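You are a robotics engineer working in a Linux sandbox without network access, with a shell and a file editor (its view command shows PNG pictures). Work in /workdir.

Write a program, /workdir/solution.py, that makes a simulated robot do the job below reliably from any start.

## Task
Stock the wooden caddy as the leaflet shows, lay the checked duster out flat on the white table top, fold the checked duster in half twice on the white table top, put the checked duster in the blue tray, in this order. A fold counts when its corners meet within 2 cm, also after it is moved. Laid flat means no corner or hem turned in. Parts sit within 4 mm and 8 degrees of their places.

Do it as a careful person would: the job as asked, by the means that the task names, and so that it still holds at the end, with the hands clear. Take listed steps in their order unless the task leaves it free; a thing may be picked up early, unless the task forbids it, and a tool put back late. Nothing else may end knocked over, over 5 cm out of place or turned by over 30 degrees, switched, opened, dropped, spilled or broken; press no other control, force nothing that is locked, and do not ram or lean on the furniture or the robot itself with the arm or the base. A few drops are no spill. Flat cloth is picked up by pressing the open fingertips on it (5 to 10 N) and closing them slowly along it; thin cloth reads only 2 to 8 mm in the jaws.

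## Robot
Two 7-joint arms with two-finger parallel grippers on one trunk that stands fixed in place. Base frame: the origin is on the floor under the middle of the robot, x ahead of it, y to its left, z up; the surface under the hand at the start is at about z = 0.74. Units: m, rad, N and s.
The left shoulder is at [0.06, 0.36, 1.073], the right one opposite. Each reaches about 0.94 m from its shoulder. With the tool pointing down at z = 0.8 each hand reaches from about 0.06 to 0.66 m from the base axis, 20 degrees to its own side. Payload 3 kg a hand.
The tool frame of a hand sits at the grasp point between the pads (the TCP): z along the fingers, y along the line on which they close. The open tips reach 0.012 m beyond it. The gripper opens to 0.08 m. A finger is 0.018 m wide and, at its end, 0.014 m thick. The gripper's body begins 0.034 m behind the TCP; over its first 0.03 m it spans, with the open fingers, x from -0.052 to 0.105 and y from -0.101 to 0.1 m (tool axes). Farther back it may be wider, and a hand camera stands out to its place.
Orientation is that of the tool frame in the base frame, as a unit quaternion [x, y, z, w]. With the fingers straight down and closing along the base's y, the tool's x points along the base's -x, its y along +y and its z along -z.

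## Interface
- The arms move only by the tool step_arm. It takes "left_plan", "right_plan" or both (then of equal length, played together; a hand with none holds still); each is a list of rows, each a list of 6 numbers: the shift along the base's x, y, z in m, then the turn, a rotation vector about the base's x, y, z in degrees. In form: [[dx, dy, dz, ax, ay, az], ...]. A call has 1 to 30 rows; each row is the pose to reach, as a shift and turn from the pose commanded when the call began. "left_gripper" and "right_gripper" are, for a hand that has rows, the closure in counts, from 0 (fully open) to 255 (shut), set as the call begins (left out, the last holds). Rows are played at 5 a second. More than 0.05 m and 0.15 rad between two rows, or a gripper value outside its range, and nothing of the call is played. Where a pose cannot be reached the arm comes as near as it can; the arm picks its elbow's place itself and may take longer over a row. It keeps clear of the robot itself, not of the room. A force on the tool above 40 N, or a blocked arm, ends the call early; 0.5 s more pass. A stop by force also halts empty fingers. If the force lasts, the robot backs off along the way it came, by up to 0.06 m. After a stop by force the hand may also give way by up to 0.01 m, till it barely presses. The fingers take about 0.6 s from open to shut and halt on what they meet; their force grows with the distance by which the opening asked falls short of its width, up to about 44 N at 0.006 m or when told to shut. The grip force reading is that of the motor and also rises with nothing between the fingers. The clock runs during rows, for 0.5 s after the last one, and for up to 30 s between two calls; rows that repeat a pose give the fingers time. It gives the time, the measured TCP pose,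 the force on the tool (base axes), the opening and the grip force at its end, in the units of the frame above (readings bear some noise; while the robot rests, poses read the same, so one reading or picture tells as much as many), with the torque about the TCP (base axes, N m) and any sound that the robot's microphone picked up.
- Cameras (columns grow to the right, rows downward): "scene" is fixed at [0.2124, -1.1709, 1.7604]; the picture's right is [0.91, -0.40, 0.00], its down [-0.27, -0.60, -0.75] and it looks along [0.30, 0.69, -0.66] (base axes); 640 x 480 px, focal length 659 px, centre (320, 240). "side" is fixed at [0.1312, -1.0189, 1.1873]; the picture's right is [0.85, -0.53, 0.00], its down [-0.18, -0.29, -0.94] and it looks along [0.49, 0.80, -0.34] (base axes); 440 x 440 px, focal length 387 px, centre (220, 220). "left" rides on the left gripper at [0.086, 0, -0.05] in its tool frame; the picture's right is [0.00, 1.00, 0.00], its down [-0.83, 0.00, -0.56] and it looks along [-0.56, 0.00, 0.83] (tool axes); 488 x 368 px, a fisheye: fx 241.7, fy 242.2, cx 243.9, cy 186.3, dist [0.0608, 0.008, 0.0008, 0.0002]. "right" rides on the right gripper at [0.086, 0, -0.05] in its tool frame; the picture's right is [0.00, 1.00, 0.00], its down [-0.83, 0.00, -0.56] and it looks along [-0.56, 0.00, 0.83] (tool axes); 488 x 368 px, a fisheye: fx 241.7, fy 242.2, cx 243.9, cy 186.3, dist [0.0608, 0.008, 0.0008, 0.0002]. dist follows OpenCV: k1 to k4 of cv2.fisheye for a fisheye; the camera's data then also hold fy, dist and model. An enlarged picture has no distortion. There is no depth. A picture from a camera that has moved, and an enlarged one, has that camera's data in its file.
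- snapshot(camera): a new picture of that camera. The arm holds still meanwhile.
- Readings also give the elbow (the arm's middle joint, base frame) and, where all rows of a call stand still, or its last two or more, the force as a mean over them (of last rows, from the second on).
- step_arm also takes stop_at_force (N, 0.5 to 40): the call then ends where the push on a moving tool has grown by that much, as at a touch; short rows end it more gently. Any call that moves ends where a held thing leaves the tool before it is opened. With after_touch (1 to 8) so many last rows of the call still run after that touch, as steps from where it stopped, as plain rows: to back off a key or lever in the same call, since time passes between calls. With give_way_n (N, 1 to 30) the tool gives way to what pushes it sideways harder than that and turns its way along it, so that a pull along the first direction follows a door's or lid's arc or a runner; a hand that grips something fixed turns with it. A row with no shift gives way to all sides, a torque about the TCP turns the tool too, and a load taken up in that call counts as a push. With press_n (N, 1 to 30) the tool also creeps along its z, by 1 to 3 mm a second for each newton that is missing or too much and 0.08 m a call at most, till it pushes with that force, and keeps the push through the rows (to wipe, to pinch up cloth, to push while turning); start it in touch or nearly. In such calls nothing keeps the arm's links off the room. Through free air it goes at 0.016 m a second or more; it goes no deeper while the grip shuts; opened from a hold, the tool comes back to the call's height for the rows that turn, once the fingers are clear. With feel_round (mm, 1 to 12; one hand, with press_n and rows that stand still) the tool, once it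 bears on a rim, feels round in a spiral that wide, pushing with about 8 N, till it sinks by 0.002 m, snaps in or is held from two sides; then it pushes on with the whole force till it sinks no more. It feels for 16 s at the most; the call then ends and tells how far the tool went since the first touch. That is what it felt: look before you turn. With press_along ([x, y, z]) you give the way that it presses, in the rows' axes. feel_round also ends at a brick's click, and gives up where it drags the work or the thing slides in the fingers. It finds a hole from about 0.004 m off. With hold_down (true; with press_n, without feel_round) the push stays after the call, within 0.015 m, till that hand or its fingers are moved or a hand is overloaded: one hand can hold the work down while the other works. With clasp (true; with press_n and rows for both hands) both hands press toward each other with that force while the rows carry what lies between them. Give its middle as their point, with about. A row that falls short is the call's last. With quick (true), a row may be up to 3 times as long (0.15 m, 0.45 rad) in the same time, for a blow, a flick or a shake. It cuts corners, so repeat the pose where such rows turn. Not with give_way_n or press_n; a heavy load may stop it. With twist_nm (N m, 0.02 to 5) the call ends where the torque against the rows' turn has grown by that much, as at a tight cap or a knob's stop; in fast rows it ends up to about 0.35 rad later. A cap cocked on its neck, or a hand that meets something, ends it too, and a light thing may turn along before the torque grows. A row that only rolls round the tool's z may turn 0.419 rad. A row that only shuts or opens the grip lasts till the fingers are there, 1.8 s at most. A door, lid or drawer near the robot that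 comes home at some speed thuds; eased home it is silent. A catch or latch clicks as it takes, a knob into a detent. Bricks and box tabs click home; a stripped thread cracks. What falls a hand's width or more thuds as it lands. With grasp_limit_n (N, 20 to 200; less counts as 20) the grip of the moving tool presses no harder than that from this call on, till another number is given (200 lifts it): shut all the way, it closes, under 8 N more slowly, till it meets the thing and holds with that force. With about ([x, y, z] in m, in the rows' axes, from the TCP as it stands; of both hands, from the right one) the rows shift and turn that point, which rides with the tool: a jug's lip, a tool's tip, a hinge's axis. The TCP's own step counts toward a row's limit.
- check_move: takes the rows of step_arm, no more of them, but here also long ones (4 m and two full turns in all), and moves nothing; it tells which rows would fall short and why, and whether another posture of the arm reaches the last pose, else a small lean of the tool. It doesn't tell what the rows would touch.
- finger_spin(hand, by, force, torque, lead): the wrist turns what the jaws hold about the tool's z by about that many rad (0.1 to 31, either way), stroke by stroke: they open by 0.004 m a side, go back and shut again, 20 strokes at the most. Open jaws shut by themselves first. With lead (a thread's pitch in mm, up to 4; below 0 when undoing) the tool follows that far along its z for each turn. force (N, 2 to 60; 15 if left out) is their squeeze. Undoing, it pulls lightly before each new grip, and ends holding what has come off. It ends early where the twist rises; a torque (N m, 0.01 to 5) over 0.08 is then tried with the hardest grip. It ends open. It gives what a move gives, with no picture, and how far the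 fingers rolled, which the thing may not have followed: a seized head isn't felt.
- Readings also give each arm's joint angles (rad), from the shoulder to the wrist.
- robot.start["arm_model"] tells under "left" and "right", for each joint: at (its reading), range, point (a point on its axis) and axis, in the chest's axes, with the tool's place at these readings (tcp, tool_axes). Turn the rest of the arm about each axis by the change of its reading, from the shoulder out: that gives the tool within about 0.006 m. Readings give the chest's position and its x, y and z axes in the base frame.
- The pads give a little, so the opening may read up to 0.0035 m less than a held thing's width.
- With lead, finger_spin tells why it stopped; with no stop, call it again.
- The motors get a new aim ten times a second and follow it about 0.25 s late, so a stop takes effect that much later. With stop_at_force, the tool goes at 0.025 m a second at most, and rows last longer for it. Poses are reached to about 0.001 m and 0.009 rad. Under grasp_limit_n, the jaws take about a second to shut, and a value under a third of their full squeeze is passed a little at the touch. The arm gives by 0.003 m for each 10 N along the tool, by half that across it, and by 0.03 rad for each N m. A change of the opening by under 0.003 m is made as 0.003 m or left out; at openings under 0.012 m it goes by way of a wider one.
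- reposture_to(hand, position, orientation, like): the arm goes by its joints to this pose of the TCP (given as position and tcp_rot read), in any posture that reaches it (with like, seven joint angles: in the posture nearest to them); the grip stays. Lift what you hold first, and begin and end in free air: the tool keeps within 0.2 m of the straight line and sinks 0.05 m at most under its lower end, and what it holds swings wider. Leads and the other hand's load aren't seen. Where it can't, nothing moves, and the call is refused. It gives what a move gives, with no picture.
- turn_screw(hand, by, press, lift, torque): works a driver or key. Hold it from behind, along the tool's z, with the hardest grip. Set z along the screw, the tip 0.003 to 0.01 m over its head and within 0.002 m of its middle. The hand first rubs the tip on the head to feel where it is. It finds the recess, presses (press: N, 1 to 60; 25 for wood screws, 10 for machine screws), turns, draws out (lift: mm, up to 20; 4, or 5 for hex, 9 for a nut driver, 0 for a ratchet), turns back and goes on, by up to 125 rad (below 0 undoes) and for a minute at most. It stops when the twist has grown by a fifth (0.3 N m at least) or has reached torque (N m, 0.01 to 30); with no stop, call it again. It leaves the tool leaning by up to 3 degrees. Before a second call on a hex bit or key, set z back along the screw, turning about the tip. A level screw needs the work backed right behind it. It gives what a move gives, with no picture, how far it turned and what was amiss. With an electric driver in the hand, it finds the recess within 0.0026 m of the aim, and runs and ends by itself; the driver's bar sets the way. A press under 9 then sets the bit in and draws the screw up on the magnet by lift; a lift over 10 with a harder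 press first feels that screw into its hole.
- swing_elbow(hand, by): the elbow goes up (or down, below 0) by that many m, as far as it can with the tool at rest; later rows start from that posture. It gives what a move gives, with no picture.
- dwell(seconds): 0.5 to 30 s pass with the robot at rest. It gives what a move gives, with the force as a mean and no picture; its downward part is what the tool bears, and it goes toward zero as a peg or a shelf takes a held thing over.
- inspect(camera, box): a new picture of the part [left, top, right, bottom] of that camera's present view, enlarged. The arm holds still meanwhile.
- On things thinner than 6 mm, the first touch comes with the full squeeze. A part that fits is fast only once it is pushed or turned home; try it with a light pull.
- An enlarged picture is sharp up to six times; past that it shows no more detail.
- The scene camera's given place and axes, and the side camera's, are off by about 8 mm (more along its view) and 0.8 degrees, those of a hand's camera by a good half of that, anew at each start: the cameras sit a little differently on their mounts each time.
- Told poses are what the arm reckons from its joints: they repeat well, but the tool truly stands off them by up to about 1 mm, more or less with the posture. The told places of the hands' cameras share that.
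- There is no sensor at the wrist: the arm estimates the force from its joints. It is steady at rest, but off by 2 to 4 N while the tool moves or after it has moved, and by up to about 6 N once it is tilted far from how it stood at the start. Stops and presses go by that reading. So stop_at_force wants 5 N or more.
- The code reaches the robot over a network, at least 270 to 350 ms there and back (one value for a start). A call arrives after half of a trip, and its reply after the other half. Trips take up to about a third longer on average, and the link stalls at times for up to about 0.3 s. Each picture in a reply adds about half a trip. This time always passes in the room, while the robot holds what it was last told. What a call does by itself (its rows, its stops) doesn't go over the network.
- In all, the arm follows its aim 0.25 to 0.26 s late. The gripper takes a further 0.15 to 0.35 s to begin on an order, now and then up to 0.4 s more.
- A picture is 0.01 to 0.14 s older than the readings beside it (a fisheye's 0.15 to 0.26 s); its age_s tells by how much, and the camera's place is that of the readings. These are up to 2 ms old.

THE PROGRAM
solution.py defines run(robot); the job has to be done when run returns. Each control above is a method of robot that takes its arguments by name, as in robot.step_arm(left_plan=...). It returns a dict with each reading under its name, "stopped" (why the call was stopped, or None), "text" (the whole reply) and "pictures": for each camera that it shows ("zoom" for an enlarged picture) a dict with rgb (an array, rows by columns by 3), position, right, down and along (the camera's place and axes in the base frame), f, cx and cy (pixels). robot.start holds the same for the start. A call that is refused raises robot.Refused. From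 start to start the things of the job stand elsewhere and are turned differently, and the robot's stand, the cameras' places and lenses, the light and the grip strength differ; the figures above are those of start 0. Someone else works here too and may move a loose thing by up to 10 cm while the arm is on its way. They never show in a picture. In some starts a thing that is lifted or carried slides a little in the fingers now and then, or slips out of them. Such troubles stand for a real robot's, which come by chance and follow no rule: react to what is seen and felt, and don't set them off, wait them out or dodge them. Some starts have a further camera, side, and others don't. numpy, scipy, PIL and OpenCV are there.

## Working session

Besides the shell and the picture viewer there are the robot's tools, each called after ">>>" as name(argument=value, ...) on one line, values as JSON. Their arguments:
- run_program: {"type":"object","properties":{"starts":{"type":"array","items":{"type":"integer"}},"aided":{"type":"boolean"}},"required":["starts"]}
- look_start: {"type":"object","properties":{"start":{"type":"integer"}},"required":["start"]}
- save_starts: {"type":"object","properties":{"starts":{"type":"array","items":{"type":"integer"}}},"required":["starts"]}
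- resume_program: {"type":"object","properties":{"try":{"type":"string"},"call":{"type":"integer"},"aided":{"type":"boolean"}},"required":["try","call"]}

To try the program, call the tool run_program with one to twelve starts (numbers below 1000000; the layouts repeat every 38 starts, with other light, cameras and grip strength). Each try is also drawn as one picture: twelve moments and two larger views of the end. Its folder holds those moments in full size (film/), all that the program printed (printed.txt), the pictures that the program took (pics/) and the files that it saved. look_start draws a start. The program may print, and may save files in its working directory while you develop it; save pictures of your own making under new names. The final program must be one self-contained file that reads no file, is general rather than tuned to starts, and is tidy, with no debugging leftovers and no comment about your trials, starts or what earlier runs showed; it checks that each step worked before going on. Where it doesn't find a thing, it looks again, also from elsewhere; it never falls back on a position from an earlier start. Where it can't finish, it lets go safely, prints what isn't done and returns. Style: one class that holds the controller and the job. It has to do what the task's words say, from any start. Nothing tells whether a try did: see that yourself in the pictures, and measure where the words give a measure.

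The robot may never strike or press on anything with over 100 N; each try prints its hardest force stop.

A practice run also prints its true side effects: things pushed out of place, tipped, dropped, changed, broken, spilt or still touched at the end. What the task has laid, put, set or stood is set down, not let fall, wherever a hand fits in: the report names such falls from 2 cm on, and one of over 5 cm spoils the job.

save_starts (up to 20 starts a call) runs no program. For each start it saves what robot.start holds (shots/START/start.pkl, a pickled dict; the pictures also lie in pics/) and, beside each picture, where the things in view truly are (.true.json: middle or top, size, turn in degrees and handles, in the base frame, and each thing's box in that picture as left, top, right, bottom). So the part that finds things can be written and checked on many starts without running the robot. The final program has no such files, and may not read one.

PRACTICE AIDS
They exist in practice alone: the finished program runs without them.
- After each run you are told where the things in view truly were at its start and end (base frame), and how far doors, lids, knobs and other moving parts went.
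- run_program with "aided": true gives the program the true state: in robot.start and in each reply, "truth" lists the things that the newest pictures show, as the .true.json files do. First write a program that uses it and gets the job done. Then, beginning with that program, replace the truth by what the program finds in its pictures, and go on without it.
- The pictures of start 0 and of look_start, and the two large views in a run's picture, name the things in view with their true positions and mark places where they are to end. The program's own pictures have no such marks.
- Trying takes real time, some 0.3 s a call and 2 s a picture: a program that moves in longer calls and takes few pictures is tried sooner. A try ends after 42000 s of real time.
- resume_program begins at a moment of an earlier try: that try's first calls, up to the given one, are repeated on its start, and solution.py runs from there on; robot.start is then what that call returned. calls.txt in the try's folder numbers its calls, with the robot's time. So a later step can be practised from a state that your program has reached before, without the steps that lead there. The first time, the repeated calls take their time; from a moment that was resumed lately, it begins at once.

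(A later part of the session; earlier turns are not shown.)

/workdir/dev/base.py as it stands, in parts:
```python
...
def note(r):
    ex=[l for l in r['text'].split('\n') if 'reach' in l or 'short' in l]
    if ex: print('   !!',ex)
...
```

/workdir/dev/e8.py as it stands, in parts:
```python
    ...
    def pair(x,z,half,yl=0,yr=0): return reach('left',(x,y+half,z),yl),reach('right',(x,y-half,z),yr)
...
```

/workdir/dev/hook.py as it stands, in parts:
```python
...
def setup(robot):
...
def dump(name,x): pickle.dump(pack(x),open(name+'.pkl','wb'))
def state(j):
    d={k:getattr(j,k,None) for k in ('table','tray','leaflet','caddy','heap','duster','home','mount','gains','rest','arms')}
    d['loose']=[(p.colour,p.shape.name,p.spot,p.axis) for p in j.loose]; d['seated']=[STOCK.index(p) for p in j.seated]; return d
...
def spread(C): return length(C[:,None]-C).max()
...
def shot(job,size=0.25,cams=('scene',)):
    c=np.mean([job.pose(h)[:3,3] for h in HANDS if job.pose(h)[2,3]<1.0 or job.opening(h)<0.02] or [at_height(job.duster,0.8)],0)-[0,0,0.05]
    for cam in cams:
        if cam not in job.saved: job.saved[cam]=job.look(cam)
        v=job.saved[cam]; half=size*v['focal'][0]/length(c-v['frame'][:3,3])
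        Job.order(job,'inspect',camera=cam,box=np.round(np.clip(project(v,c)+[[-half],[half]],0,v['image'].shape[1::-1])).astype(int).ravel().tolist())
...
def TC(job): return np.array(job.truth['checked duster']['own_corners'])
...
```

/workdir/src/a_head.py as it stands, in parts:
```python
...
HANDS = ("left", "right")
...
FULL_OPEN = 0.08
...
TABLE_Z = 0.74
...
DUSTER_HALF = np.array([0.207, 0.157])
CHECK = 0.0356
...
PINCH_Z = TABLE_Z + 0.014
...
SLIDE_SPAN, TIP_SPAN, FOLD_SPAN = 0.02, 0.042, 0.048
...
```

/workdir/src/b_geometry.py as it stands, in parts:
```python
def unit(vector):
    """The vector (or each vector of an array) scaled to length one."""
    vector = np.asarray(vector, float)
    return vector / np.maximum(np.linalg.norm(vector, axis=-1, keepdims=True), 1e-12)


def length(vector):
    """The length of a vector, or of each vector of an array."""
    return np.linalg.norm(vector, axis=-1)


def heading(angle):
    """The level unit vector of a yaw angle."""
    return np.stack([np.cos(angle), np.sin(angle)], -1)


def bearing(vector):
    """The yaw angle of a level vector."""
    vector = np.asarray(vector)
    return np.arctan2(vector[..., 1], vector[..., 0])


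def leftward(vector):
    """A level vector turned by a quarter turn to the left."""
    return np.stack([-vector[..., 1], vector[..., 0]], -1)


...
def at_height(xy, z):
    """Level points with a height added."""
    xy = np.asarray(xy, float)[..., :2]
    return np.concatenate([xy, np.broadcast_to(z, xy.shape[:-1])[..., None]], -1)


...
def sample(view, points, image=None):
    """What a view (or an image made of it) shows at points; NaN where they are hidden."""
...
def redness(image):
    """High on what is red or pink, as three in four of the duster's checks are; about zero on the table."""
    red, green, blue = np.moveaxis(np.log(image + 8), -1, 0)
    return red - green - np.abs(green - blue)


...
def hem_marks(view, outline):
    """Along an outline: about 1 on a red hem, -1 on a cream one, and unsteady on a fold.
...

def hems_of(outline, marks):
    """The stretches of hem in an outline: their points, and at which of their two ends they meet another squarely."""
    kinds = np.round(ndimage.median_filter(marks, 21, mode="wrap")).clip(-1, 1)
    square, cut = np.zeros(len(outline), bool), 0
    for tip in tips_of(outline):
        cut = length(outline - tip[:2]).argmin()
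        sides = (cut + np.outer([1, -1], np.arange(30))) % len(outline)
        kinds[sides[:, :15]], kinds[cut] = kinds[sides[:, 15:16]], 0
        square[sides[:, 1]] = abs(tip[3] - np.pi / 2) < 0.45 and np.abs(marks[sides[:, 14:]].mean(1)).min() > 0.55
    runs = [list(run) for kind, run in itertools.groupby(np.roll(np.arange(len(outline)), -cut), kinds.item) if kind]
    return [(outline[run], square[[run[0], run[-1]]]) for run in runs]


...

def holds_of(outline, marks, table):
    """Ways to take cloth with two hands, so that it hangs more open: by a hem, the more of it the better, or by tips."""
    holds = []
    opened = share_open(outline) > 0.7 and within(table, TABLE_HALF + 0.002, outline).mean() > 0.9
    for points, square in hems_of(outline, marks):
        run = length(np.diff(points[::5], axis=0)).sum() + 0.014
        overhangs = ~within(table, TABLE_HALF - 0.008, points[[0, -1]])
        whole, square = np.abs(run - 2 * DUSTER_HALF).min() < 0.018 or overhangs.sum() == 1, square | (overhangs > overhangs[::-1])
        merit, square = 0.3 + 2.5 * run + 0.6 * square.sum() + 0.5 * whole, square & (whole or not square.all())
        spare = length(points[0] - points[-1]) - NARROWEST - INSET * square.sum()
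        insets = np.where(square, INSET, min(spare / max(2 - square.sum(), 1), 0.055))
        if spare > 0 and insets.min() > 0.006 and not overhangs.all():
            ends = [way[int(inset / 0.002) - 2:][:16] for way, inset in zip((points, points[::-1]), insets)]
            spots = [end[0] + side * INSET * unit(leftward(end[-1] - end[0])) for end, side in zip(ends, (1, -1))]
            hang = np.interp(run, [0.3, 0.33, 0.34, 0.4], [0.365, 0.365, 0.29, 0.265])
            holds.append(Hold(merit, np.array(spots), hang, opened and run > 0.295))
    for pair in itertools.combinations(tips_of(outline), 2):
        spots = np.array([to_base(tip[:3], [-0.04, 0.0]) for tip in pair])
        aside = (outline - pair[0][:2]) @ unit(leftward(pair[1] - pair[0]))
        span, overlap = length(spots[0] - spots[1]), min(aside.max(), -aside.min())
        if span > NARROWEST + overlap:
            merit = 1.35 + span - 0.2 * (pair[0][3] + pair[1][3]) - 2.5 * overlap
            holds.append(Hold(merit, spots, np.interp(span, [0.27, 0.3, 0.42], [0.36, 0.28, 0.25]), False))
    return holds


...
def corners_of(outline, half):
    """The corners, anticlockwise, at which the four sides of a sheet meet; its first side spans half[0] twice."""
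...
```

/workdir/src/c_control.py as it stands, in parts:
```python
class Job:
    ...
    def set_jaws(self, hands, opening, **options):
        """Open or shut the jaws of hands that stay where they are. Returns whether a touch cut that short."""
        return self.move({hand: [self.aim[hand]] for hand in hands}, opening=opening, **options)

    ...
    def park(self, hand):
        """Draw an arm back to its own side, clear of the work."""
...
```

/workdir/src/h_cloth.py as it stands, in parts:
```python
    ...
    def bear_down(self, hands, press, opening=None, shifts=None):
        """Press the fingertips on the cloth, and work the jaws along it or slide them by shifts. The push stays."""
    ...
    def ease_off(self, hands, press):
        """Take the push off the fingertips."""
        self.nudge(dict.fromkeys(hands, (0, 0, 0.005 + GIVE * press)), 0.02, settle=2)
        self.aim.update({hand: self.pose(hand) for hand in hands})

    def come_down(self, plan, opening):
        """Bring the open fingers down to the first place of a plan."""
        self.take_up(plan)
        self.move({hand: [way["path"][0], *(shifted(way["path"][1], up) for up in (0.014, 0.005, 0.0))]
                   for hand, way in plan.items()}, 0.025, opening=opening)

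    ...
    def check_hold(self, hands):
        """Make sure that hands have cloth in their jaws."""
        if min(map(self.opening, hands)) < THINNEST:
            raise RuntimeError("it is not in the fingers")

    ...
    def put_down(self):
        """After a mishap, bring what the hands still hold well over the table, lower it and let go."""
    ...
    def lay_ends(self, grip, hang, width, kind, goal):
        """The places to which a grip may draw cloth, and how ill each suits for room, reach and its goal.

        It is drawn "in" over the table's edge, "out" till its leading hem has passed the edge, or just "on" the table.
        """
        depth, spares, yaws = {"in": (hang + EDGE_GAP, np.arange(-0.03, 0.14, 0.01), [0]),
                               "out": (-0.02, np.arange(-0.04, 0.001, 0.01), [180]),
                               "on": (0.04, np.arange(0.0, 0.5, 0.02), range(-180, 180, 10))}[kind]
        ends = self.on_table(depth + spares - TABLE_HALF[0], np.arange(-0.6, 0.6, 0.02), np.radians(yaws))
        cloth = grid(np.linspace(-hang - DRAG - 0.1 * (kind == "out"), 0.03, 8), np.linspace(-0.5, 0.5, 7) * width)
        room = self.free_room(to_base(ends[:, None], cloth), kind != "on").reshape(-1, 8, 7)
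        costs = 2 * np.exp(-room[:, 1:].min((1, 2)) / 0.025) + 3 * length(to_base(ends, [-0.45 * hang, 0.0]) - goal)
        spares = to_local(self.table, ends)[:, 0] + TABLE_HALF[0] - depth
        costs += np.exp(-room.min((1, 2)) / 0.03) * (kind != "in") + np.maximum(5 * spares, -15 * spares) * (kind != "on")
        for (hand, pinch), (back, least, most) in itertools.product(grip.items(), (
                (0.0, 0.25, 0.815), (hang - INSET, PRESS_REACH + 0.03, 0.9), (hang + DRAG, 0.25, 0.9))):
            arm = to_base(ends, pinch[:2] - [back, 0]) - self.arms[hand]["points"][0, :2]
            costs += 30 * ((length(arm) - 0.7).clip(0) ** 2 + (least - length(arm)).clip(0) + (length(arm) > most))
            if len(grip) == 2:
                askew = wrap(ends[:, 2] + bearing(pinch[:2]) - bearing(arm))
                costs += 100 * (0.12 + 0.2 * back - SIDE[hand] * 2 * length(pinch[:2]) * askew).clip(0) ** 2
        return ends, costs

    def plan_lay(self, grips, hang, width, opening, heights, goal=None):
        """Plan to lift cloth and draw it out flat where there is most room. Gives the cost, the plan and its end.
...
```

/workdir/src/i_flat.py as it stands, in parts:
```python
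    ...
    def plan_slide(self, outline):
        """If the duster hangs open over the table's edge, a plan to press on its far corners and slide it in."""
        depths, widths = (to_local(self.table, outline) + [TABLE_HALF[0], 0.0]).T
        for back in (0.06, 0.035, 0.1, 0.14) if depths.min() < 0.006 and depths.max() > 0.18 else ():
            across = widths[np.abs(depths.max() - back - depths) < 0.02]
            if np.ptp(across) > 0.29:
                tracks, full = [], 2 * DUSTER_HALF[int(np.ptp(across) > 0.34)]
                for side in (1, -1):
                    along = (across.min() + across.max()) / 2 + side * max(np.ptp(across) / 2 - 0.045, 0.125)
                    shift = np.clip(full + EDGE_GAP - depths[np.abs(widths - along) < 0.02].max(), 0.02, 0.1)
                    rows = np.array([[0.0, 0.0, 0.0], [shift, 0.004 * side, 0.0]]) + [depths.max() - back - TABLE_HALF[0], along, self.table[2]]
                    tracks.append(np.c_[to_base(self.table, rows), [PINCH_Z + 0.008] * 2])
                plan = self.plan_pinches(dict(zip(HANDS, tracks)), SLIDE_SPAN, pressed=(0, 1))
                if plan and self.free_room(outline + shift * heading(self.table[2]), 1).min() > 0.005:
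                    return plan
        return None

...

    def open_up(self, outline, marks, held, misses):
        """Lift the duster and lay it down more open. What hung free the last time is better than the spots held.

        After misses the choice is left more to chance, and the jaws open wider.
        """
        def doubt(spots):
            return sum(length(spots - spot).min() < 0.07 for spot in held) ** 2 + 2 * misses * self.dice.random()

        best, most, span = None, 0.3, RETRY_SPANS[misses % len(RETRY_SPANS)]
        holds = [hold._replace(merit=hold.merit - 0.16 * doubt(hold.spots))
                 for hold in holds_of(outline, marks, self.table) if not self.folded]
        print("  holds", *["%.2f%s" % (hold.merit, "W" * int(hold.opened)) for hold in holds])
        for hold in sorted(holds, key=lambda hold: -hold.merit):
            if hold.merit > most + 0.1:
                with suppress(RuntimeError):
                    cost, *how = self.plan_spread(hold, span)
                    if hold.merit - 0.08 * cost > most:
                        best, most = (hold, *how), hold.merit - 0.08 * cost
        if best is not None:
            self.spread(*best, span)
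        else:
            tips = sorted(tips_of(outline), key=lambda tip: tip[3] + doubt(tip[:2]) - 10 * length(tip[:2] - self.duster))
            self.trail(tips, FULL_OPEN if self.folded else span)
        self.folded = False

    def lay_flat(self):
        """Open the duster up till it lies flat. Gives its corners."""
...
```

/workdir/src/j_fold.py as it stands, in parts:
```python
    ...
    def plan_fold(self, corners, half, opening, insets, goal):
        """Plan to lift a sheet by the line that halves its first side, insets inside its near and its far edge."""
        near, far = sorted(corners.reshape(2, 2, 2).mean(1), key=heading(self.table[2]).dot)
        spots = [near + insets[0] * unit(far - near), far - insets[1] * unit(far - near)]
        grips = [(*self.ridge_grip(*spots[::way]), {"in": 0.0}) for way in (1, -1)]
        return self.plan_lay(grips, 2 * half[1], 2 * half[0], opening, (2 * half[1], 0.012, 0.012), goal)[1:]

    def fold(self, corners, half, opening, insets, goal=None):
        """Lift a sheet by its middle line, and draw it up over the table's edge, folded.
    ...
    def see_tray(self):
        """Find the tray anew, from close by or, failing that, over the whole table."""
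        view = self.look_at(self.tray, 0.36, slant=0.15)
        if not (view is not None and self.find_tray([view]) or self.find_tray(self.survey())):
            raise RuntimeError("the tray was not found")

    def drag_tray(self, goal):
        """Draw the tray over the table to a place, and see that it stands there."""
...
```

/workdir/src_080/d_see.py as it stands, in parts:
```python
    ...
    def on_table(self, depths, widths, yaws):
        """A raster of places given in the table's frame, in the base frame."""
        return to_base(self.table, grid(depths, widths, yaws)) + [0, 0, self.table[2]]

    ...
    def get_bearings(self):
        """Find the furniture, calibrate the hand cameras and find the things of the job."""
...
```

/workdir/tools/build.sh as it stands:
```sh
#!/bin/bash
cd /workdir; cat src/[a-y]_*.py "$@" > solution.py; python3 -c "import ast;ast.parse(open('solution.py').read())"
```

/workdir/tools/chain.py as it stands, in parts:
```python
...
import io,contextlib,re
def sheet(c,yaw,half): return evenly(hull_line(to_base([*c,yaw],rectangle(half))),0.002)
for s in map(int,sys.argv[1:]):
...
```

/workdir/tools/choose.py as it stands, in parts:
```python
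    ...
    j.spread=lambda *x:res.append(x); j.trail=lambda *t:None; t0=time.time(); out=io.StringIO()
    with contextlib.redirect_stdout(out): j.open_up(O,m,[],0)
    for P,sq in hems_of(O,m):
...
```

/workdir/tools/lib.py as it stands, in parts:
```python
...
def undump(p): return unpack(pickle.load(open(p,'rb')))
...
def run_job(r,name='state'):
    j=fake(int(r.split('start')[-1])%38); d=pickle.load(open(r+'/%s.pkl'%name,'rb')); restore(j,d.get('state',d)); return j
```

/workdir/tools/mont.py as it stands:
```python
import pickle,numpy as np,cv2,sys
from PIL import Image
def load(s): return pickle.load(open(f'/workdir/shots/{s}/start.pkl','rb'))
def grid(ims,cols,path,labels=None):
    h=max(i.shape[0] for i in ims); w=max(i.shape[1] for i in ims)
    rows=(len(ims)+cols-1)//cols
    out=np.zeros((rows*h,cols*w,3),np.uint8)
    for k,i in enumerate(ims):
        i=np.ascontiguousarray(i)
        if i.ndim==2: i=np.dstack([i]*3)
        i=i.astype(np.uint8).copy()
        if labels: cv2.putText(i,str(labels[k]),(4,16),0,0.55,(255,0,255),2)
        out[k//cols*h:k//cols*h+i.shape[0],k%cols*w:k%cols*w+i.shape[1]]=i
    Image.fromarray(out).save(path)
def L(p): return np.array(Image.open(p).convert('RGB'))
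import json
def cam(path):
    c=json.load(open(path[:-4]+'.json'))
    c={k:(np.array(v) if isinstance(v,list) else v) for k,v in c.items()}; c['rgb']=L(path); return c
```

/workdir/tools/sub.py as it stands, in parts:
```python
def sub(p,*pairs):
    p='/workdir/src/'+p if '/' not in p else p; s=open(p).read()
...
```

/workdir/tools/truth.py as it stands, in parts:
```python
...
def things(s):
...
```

View /workdir/view/a.png

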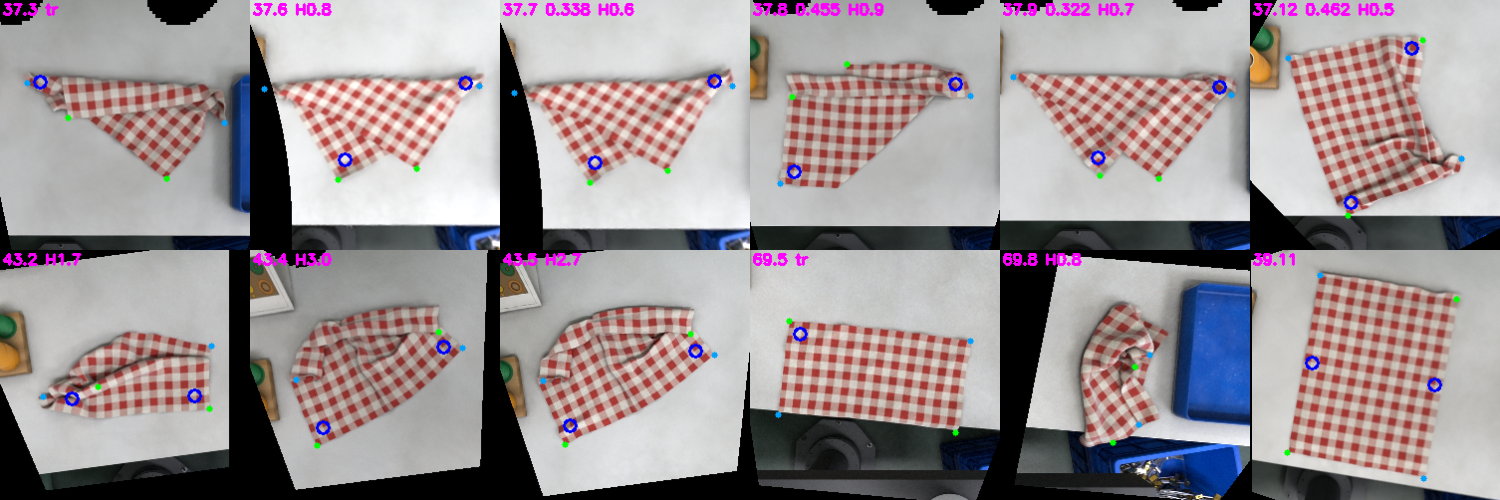

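```bash
cd /workdir && python3 - <<'E'
exec(open('tools/sub.py').read())
sub('b_geometry.py','''def hems_of(''','''def stripes_along(view, start, end):
    """The duster's stripes about a line, as a complex number.

    Its size, up to about 1, tells how well they run along the line, and its angle where a red one lies to the left.
    """
    offsets = CHECK * np.arange(-7.5, 8) / 8
    points = np.linspace(start, end, 40) + offsets[:, None, None] * unit(leftward(end - start))
    tones = np.nan_to_num(redness(sample(view, at_height(points, TABLE_Z + 0.004))))
    return (tones.mean(1) * np.exp(2j * np.pi * offsets / CHECK)).mean() / (0.45 * tones.std() + 1e-6)


def stripe_border(view, spot, way):
    """The point beside a spot that lies on the nearest border between two stripes that run a way."""
    phase = np.angle(-stripes_along(view, spot, spot + CHECK * way) ** 2)
    return spot + leftward(way) * CHECK * phase / (4 * np.pi)


def hems_of(''','def holds_of(outline, marks, table):','def holds_of(view, outline, marks, table):',
'''            merit = 1.35 + span - 0.2 * (pair[0][3] + pair[1][3]) - 2.5 * overlap
''','''            weave = max(abs(stripes_along(view, *np.linspace(pair[0][:2], end, 7)[[1, -2]]))
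                        for end in pair[1][:2] + np.outer([-0.05, 0.0, 0.05], leftward(pair[1] - pair[0])))
            merit = 1.25 + span - 0.2 * (pair[0][3] + pair[1][3]) - 2.5 * overlap + 0.7 * weave
''')
sub('i_flat.py','holds_of(outline,','holds_of(self.duster_view, outline,','depths.max() > 0.18','depths.max() > 0.13',
'def open_up(self, outline, marks, held, misses):','def open_up(self, outline, marks, held, misses, chance):',
'After misses the choice is left more to chance, and the jaws open wider.','chance tells how much of the choice is left to the dice. After misses the jaws open wider, a little aside.',
'2 * misses * self.dice.random()','chance * self.dice.random()',
'hold._replace(merit=hold.merit - 0.16 * doubt(hold.spots))','hold._replace(merit=hold.merit - 0.16 * (doubt(hold.spots) - chance / 2), spots=hold.spots + aside)',
'''        holds = [hold._replace''','''        aside = self.dice.uniform(-0.006, 0.006, (2, 2)) * min(misses, 2)
        holds = [hold._replace''',
'held, misses)\n','held, misses, 2 * misses + 0.2 * attempt)\n')
sub('h_cloth.py','"out": (-0.02, np.arange(-0.04, 0.001, 0.01), [180])','"out": (-0.015, np.zeros(1), [180])')
sub('j_fold.py','''        spots = [near + insets[0] * unit(far - near), far - insets[1] * unit(far - near)]
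''','''        spots = [stripe_border(self.duster_view, edge + inset * way, way)
                 for edge, inset, way in zip((near, far), insets, unit([far - near, near - far]))]
''')
E
sed -i 's/j.open_up(O,m,\[\],0)/j.duster_view=d["views"][-1]; j.open_up(O,m,[],0,0)/' tools/choose.py; sed -i 's/^def sheet/stripe_border=lambda v,s,w:s\ndef sheet/' tools/chain.py
python3 - <<'E'
exec(open('/workdir/tools/lib.py').read())
for r,k in (('081_start37',6),('081_start37',9),('081_start40',3),('080_start28',3),('078_start16',5)):
    d=undump('/workdir/runs/%s/dust%02d.pkl'%(r,k)); v,O=d['views'][-1],d['outline']
    print(r,k,[(round(float(h.merit),2),round(float(length(h.spots[0]-h.spots[1])),2),round(float(np.degrees(bearing(h.spots[0]-h.spots[1])))%180)) for h in holds_of(v,O,hem_marks(v,O),d['state']['table']) if length(h.spots[0]-h.spots[1])>0.28])
import re
for r in sorted(glob.glob('/workdir/runs/08[01]_*')):
    for k in re.findall(r'DUSTER (\d+) .*\n.*lies.*\n  flat True',open(r+'/log.txt').read())[:1]:
        d=undump(r+'/dust%02d.pkl'%int(k)); v=d['views'][-1]; a,b=corners_of(d['outline'],DUSTER_HALF).reshape(2,2,2).mean(1); u=unit(b-a)
        print(r[-2:],[round(1000*float((stripe_border(v,p,w)-p)@leftward(u)),1) for p,w in ((a+0.02*u,u),(b-0.02*u,-u))],end=' ')
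print()
for r in sorted(glob.glob('/workdir/runs/08[01]_*')):
    print(r[-2:],*re.findall(r'FOLD s48[^\n]*max[\s\S]*?DUSTER .* (\S+) \S+\n',open(r+'/log.txt').read()),end='; ')
E
```

```text
081_start37 6 [(1.52, 0.4, 92), (1.02, 0.32, 122), (1.1, 0.31, 65)]
081_start37 9 [(1.47, 0.43, 88), (0.9, 0.32, 120), (1.24, 0.34, 57)]
081_start40 3 [(1.37, 0.42, 100), (1.16, 0.31, 134), (1.14, 0.31, 81)]
080_start28 3 [(1.33, 0.44, 91), (0.88, 0.34, 119), (1.31, 0.35, 61)]
078_start16 5 [(0.97, 0.33, 106), (0.85, 0.31, 51), (1.37, 0.43, 78)]
26 [-1.5, -0.2] 27 [-2.7, -2.6] 28 [1.0, 0.1] 29 [-0.4, 0.1] 32 [-0.1, -0.1] 33 [-0.6, -0.5] 34 [-2.3, -1.5] 35 [0.4, 1.1] 38 [1.3, -0.1] 39 [0.5, -1.5] 40 [-0.2, 0.2] 42 [-6.1, -1.4] 43 [0.3, 0.6] 44 [-0.8, -0.9] 45 [0.1, -0.2] 47 [0.0, -0.1] 
24; 26 0.751; 27 0.75 0.755; 28 0.75 0.755; 29; 30; 31; 32 0.752; 33 0.75; 34 0.748 0.757; 35 0.749 0.752; 36; 37; 38 0.75; 39 0.749; 40 0.751; 42; 43 0.75; 44 0.764; 45 0.75; 47 0.75; 69; 
```

```bash
cd /workdir && cat > dev/f7.py <<'E'
def variant(job,C,v):
    ins={0:(0.015,0.034),1:(0.02,0.007),2:(0.02,0.016),3:(0.015,0.034),4:(0.015,0.034)}[v]; keep=job.note_fold
    if v==3:
        def plan_fold(corners,half,opening,insets,goal):
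            near,far=sorted(corners.reshape(2,2,2).mean(1),key=heading(job.table[2]).dot); u=unit(far-near); p=stripe_border(job.duster_view,(near+far)/2,u)
            grips=[(np.array([*p,bearing(w*leftward(u)),PINCH_Z+0.007]),{h:np.array([0,0,np.pi/2])},{'in':0.0}) for w in(1,-1) for h in HANDS]
            return job.plan_lay(grips,2*half[1],2*half[0],opening,(2*half[1],0.012,0.012),goal)[1:]
        job.plan_fold=plan_fold; job.note_fold=lambda t,p:t=='hang' and shot(job)
    if v==4:
        def pinch(plan,opening,press):
            job.come_down(plan,opening); job.bear_down(plan,press,0.016); job.ease_off(plan,press); job.set_jaws(plan,0.0,grasp_limit_n=200); job.check_hold(plan)
        job.pinch=pinch
    try: job.fold(C,DUSTER_HALF/2,FULL_OPEN,ins)
    except RuntimeError as e: print('Trouble',e); job.put_down()
    finally:
        job.note_fold=keep; job.__dict__.pop('pinch',0); job.__dict__.pop('plan_fold',0)
    print('  RESULT',v,job.ndust,'%.0f'%(1000*spread(TC(job))),job.line if v!=3 else '')
def run(robot):
    job=setup(robot); job.rounds=12; job.press=8; job.line=''; job.holds_middle=lambda *a:True; note=job.note_duster
    def timed(*a):
        note(*a)
        if time.time()-job.t0>4200: raise KeyboardInterrupt
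    job.note_duster=timed
    v=int(robot.start['pictures']['scene']['rgb'].sum())%5
    try:
        job.get_bearings(); job.heap=[]
        job.see_tray(); job.home=job.tray; job.drag_tray(job.on_table([-0.15], [-0.54], [0.0])[0])
        while time.time()-job.t0<3500:
            C=job.lay_flat()
            try: C=job.fold(C, DUSTER_HALF[::-1] / [1, 2], FOLD_SPAN, (0.02, 0.02))
            except RuntimeError as e: print('Trouble',e); job.put_down(); continue
            variant(job,C,v); v=(v+1)%5
    except BaseException: traceback.print_exc(file=sys.stdout)
    dump('state',state(job))
E
tools/build.sh dev/hook.py dev/f7.py && python3 - <<'E'
exec(open('/workdir/tools/lib.py').read()); exec(open('/workdir/dev/f7.py').read())
r='/workdir/runs/081_start40'; d=undump(r+'/dust07.pkl'); j=run_job(r,'dust07'); j.note_action=j.note_hang=lambda:None; j.note_fold=lambda *a:None
j.duster_view=d['views'][-1]; j.press=8; j.holds_middle=lambda *a:True; j.see_folded=lambda h:0; j.truth={'checked duster':d['truth']}; j.ndust=0; j.line=''; shot=lambda j:0
for h in HANDS: j.park(h)
for v in (1,3,4): variant(j,corners_of(d['outline'],np.array([0.157,0.1035])),v)
d=undump(r+'/dust03.pkl'); j.duster_view=d['views'][-1]; j.folded=False; j.open_up(d['outline'],hem_marks(d['views'][-1],d['outline']),[],1,2.2)
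E
```

```text
  lay 1.32 left right [0.6414 0.0255 0.2019] in inf 1.0
  RESULT 1 0 319 
  lay 0.41 right [0.6414 0.0255 0.2019] in inf 0.0
  RESULT 3 0 319 
  lay 1.68 left right [0.6414 0.0255 0.2019] in inf 1.4
  RESULT 4 0 319 
  holds 1.26 1.01 1.04 1.45 1.13
  lay 8.72 left right [0.5036 0.1402 2.9944] on inf 0.2
  lay 0.15 left right [0.7325 0.0442 0.2019] in inf 0.3
  act H1.3 [0.7325 0.0442 0.2019]
  taut 0.539
```

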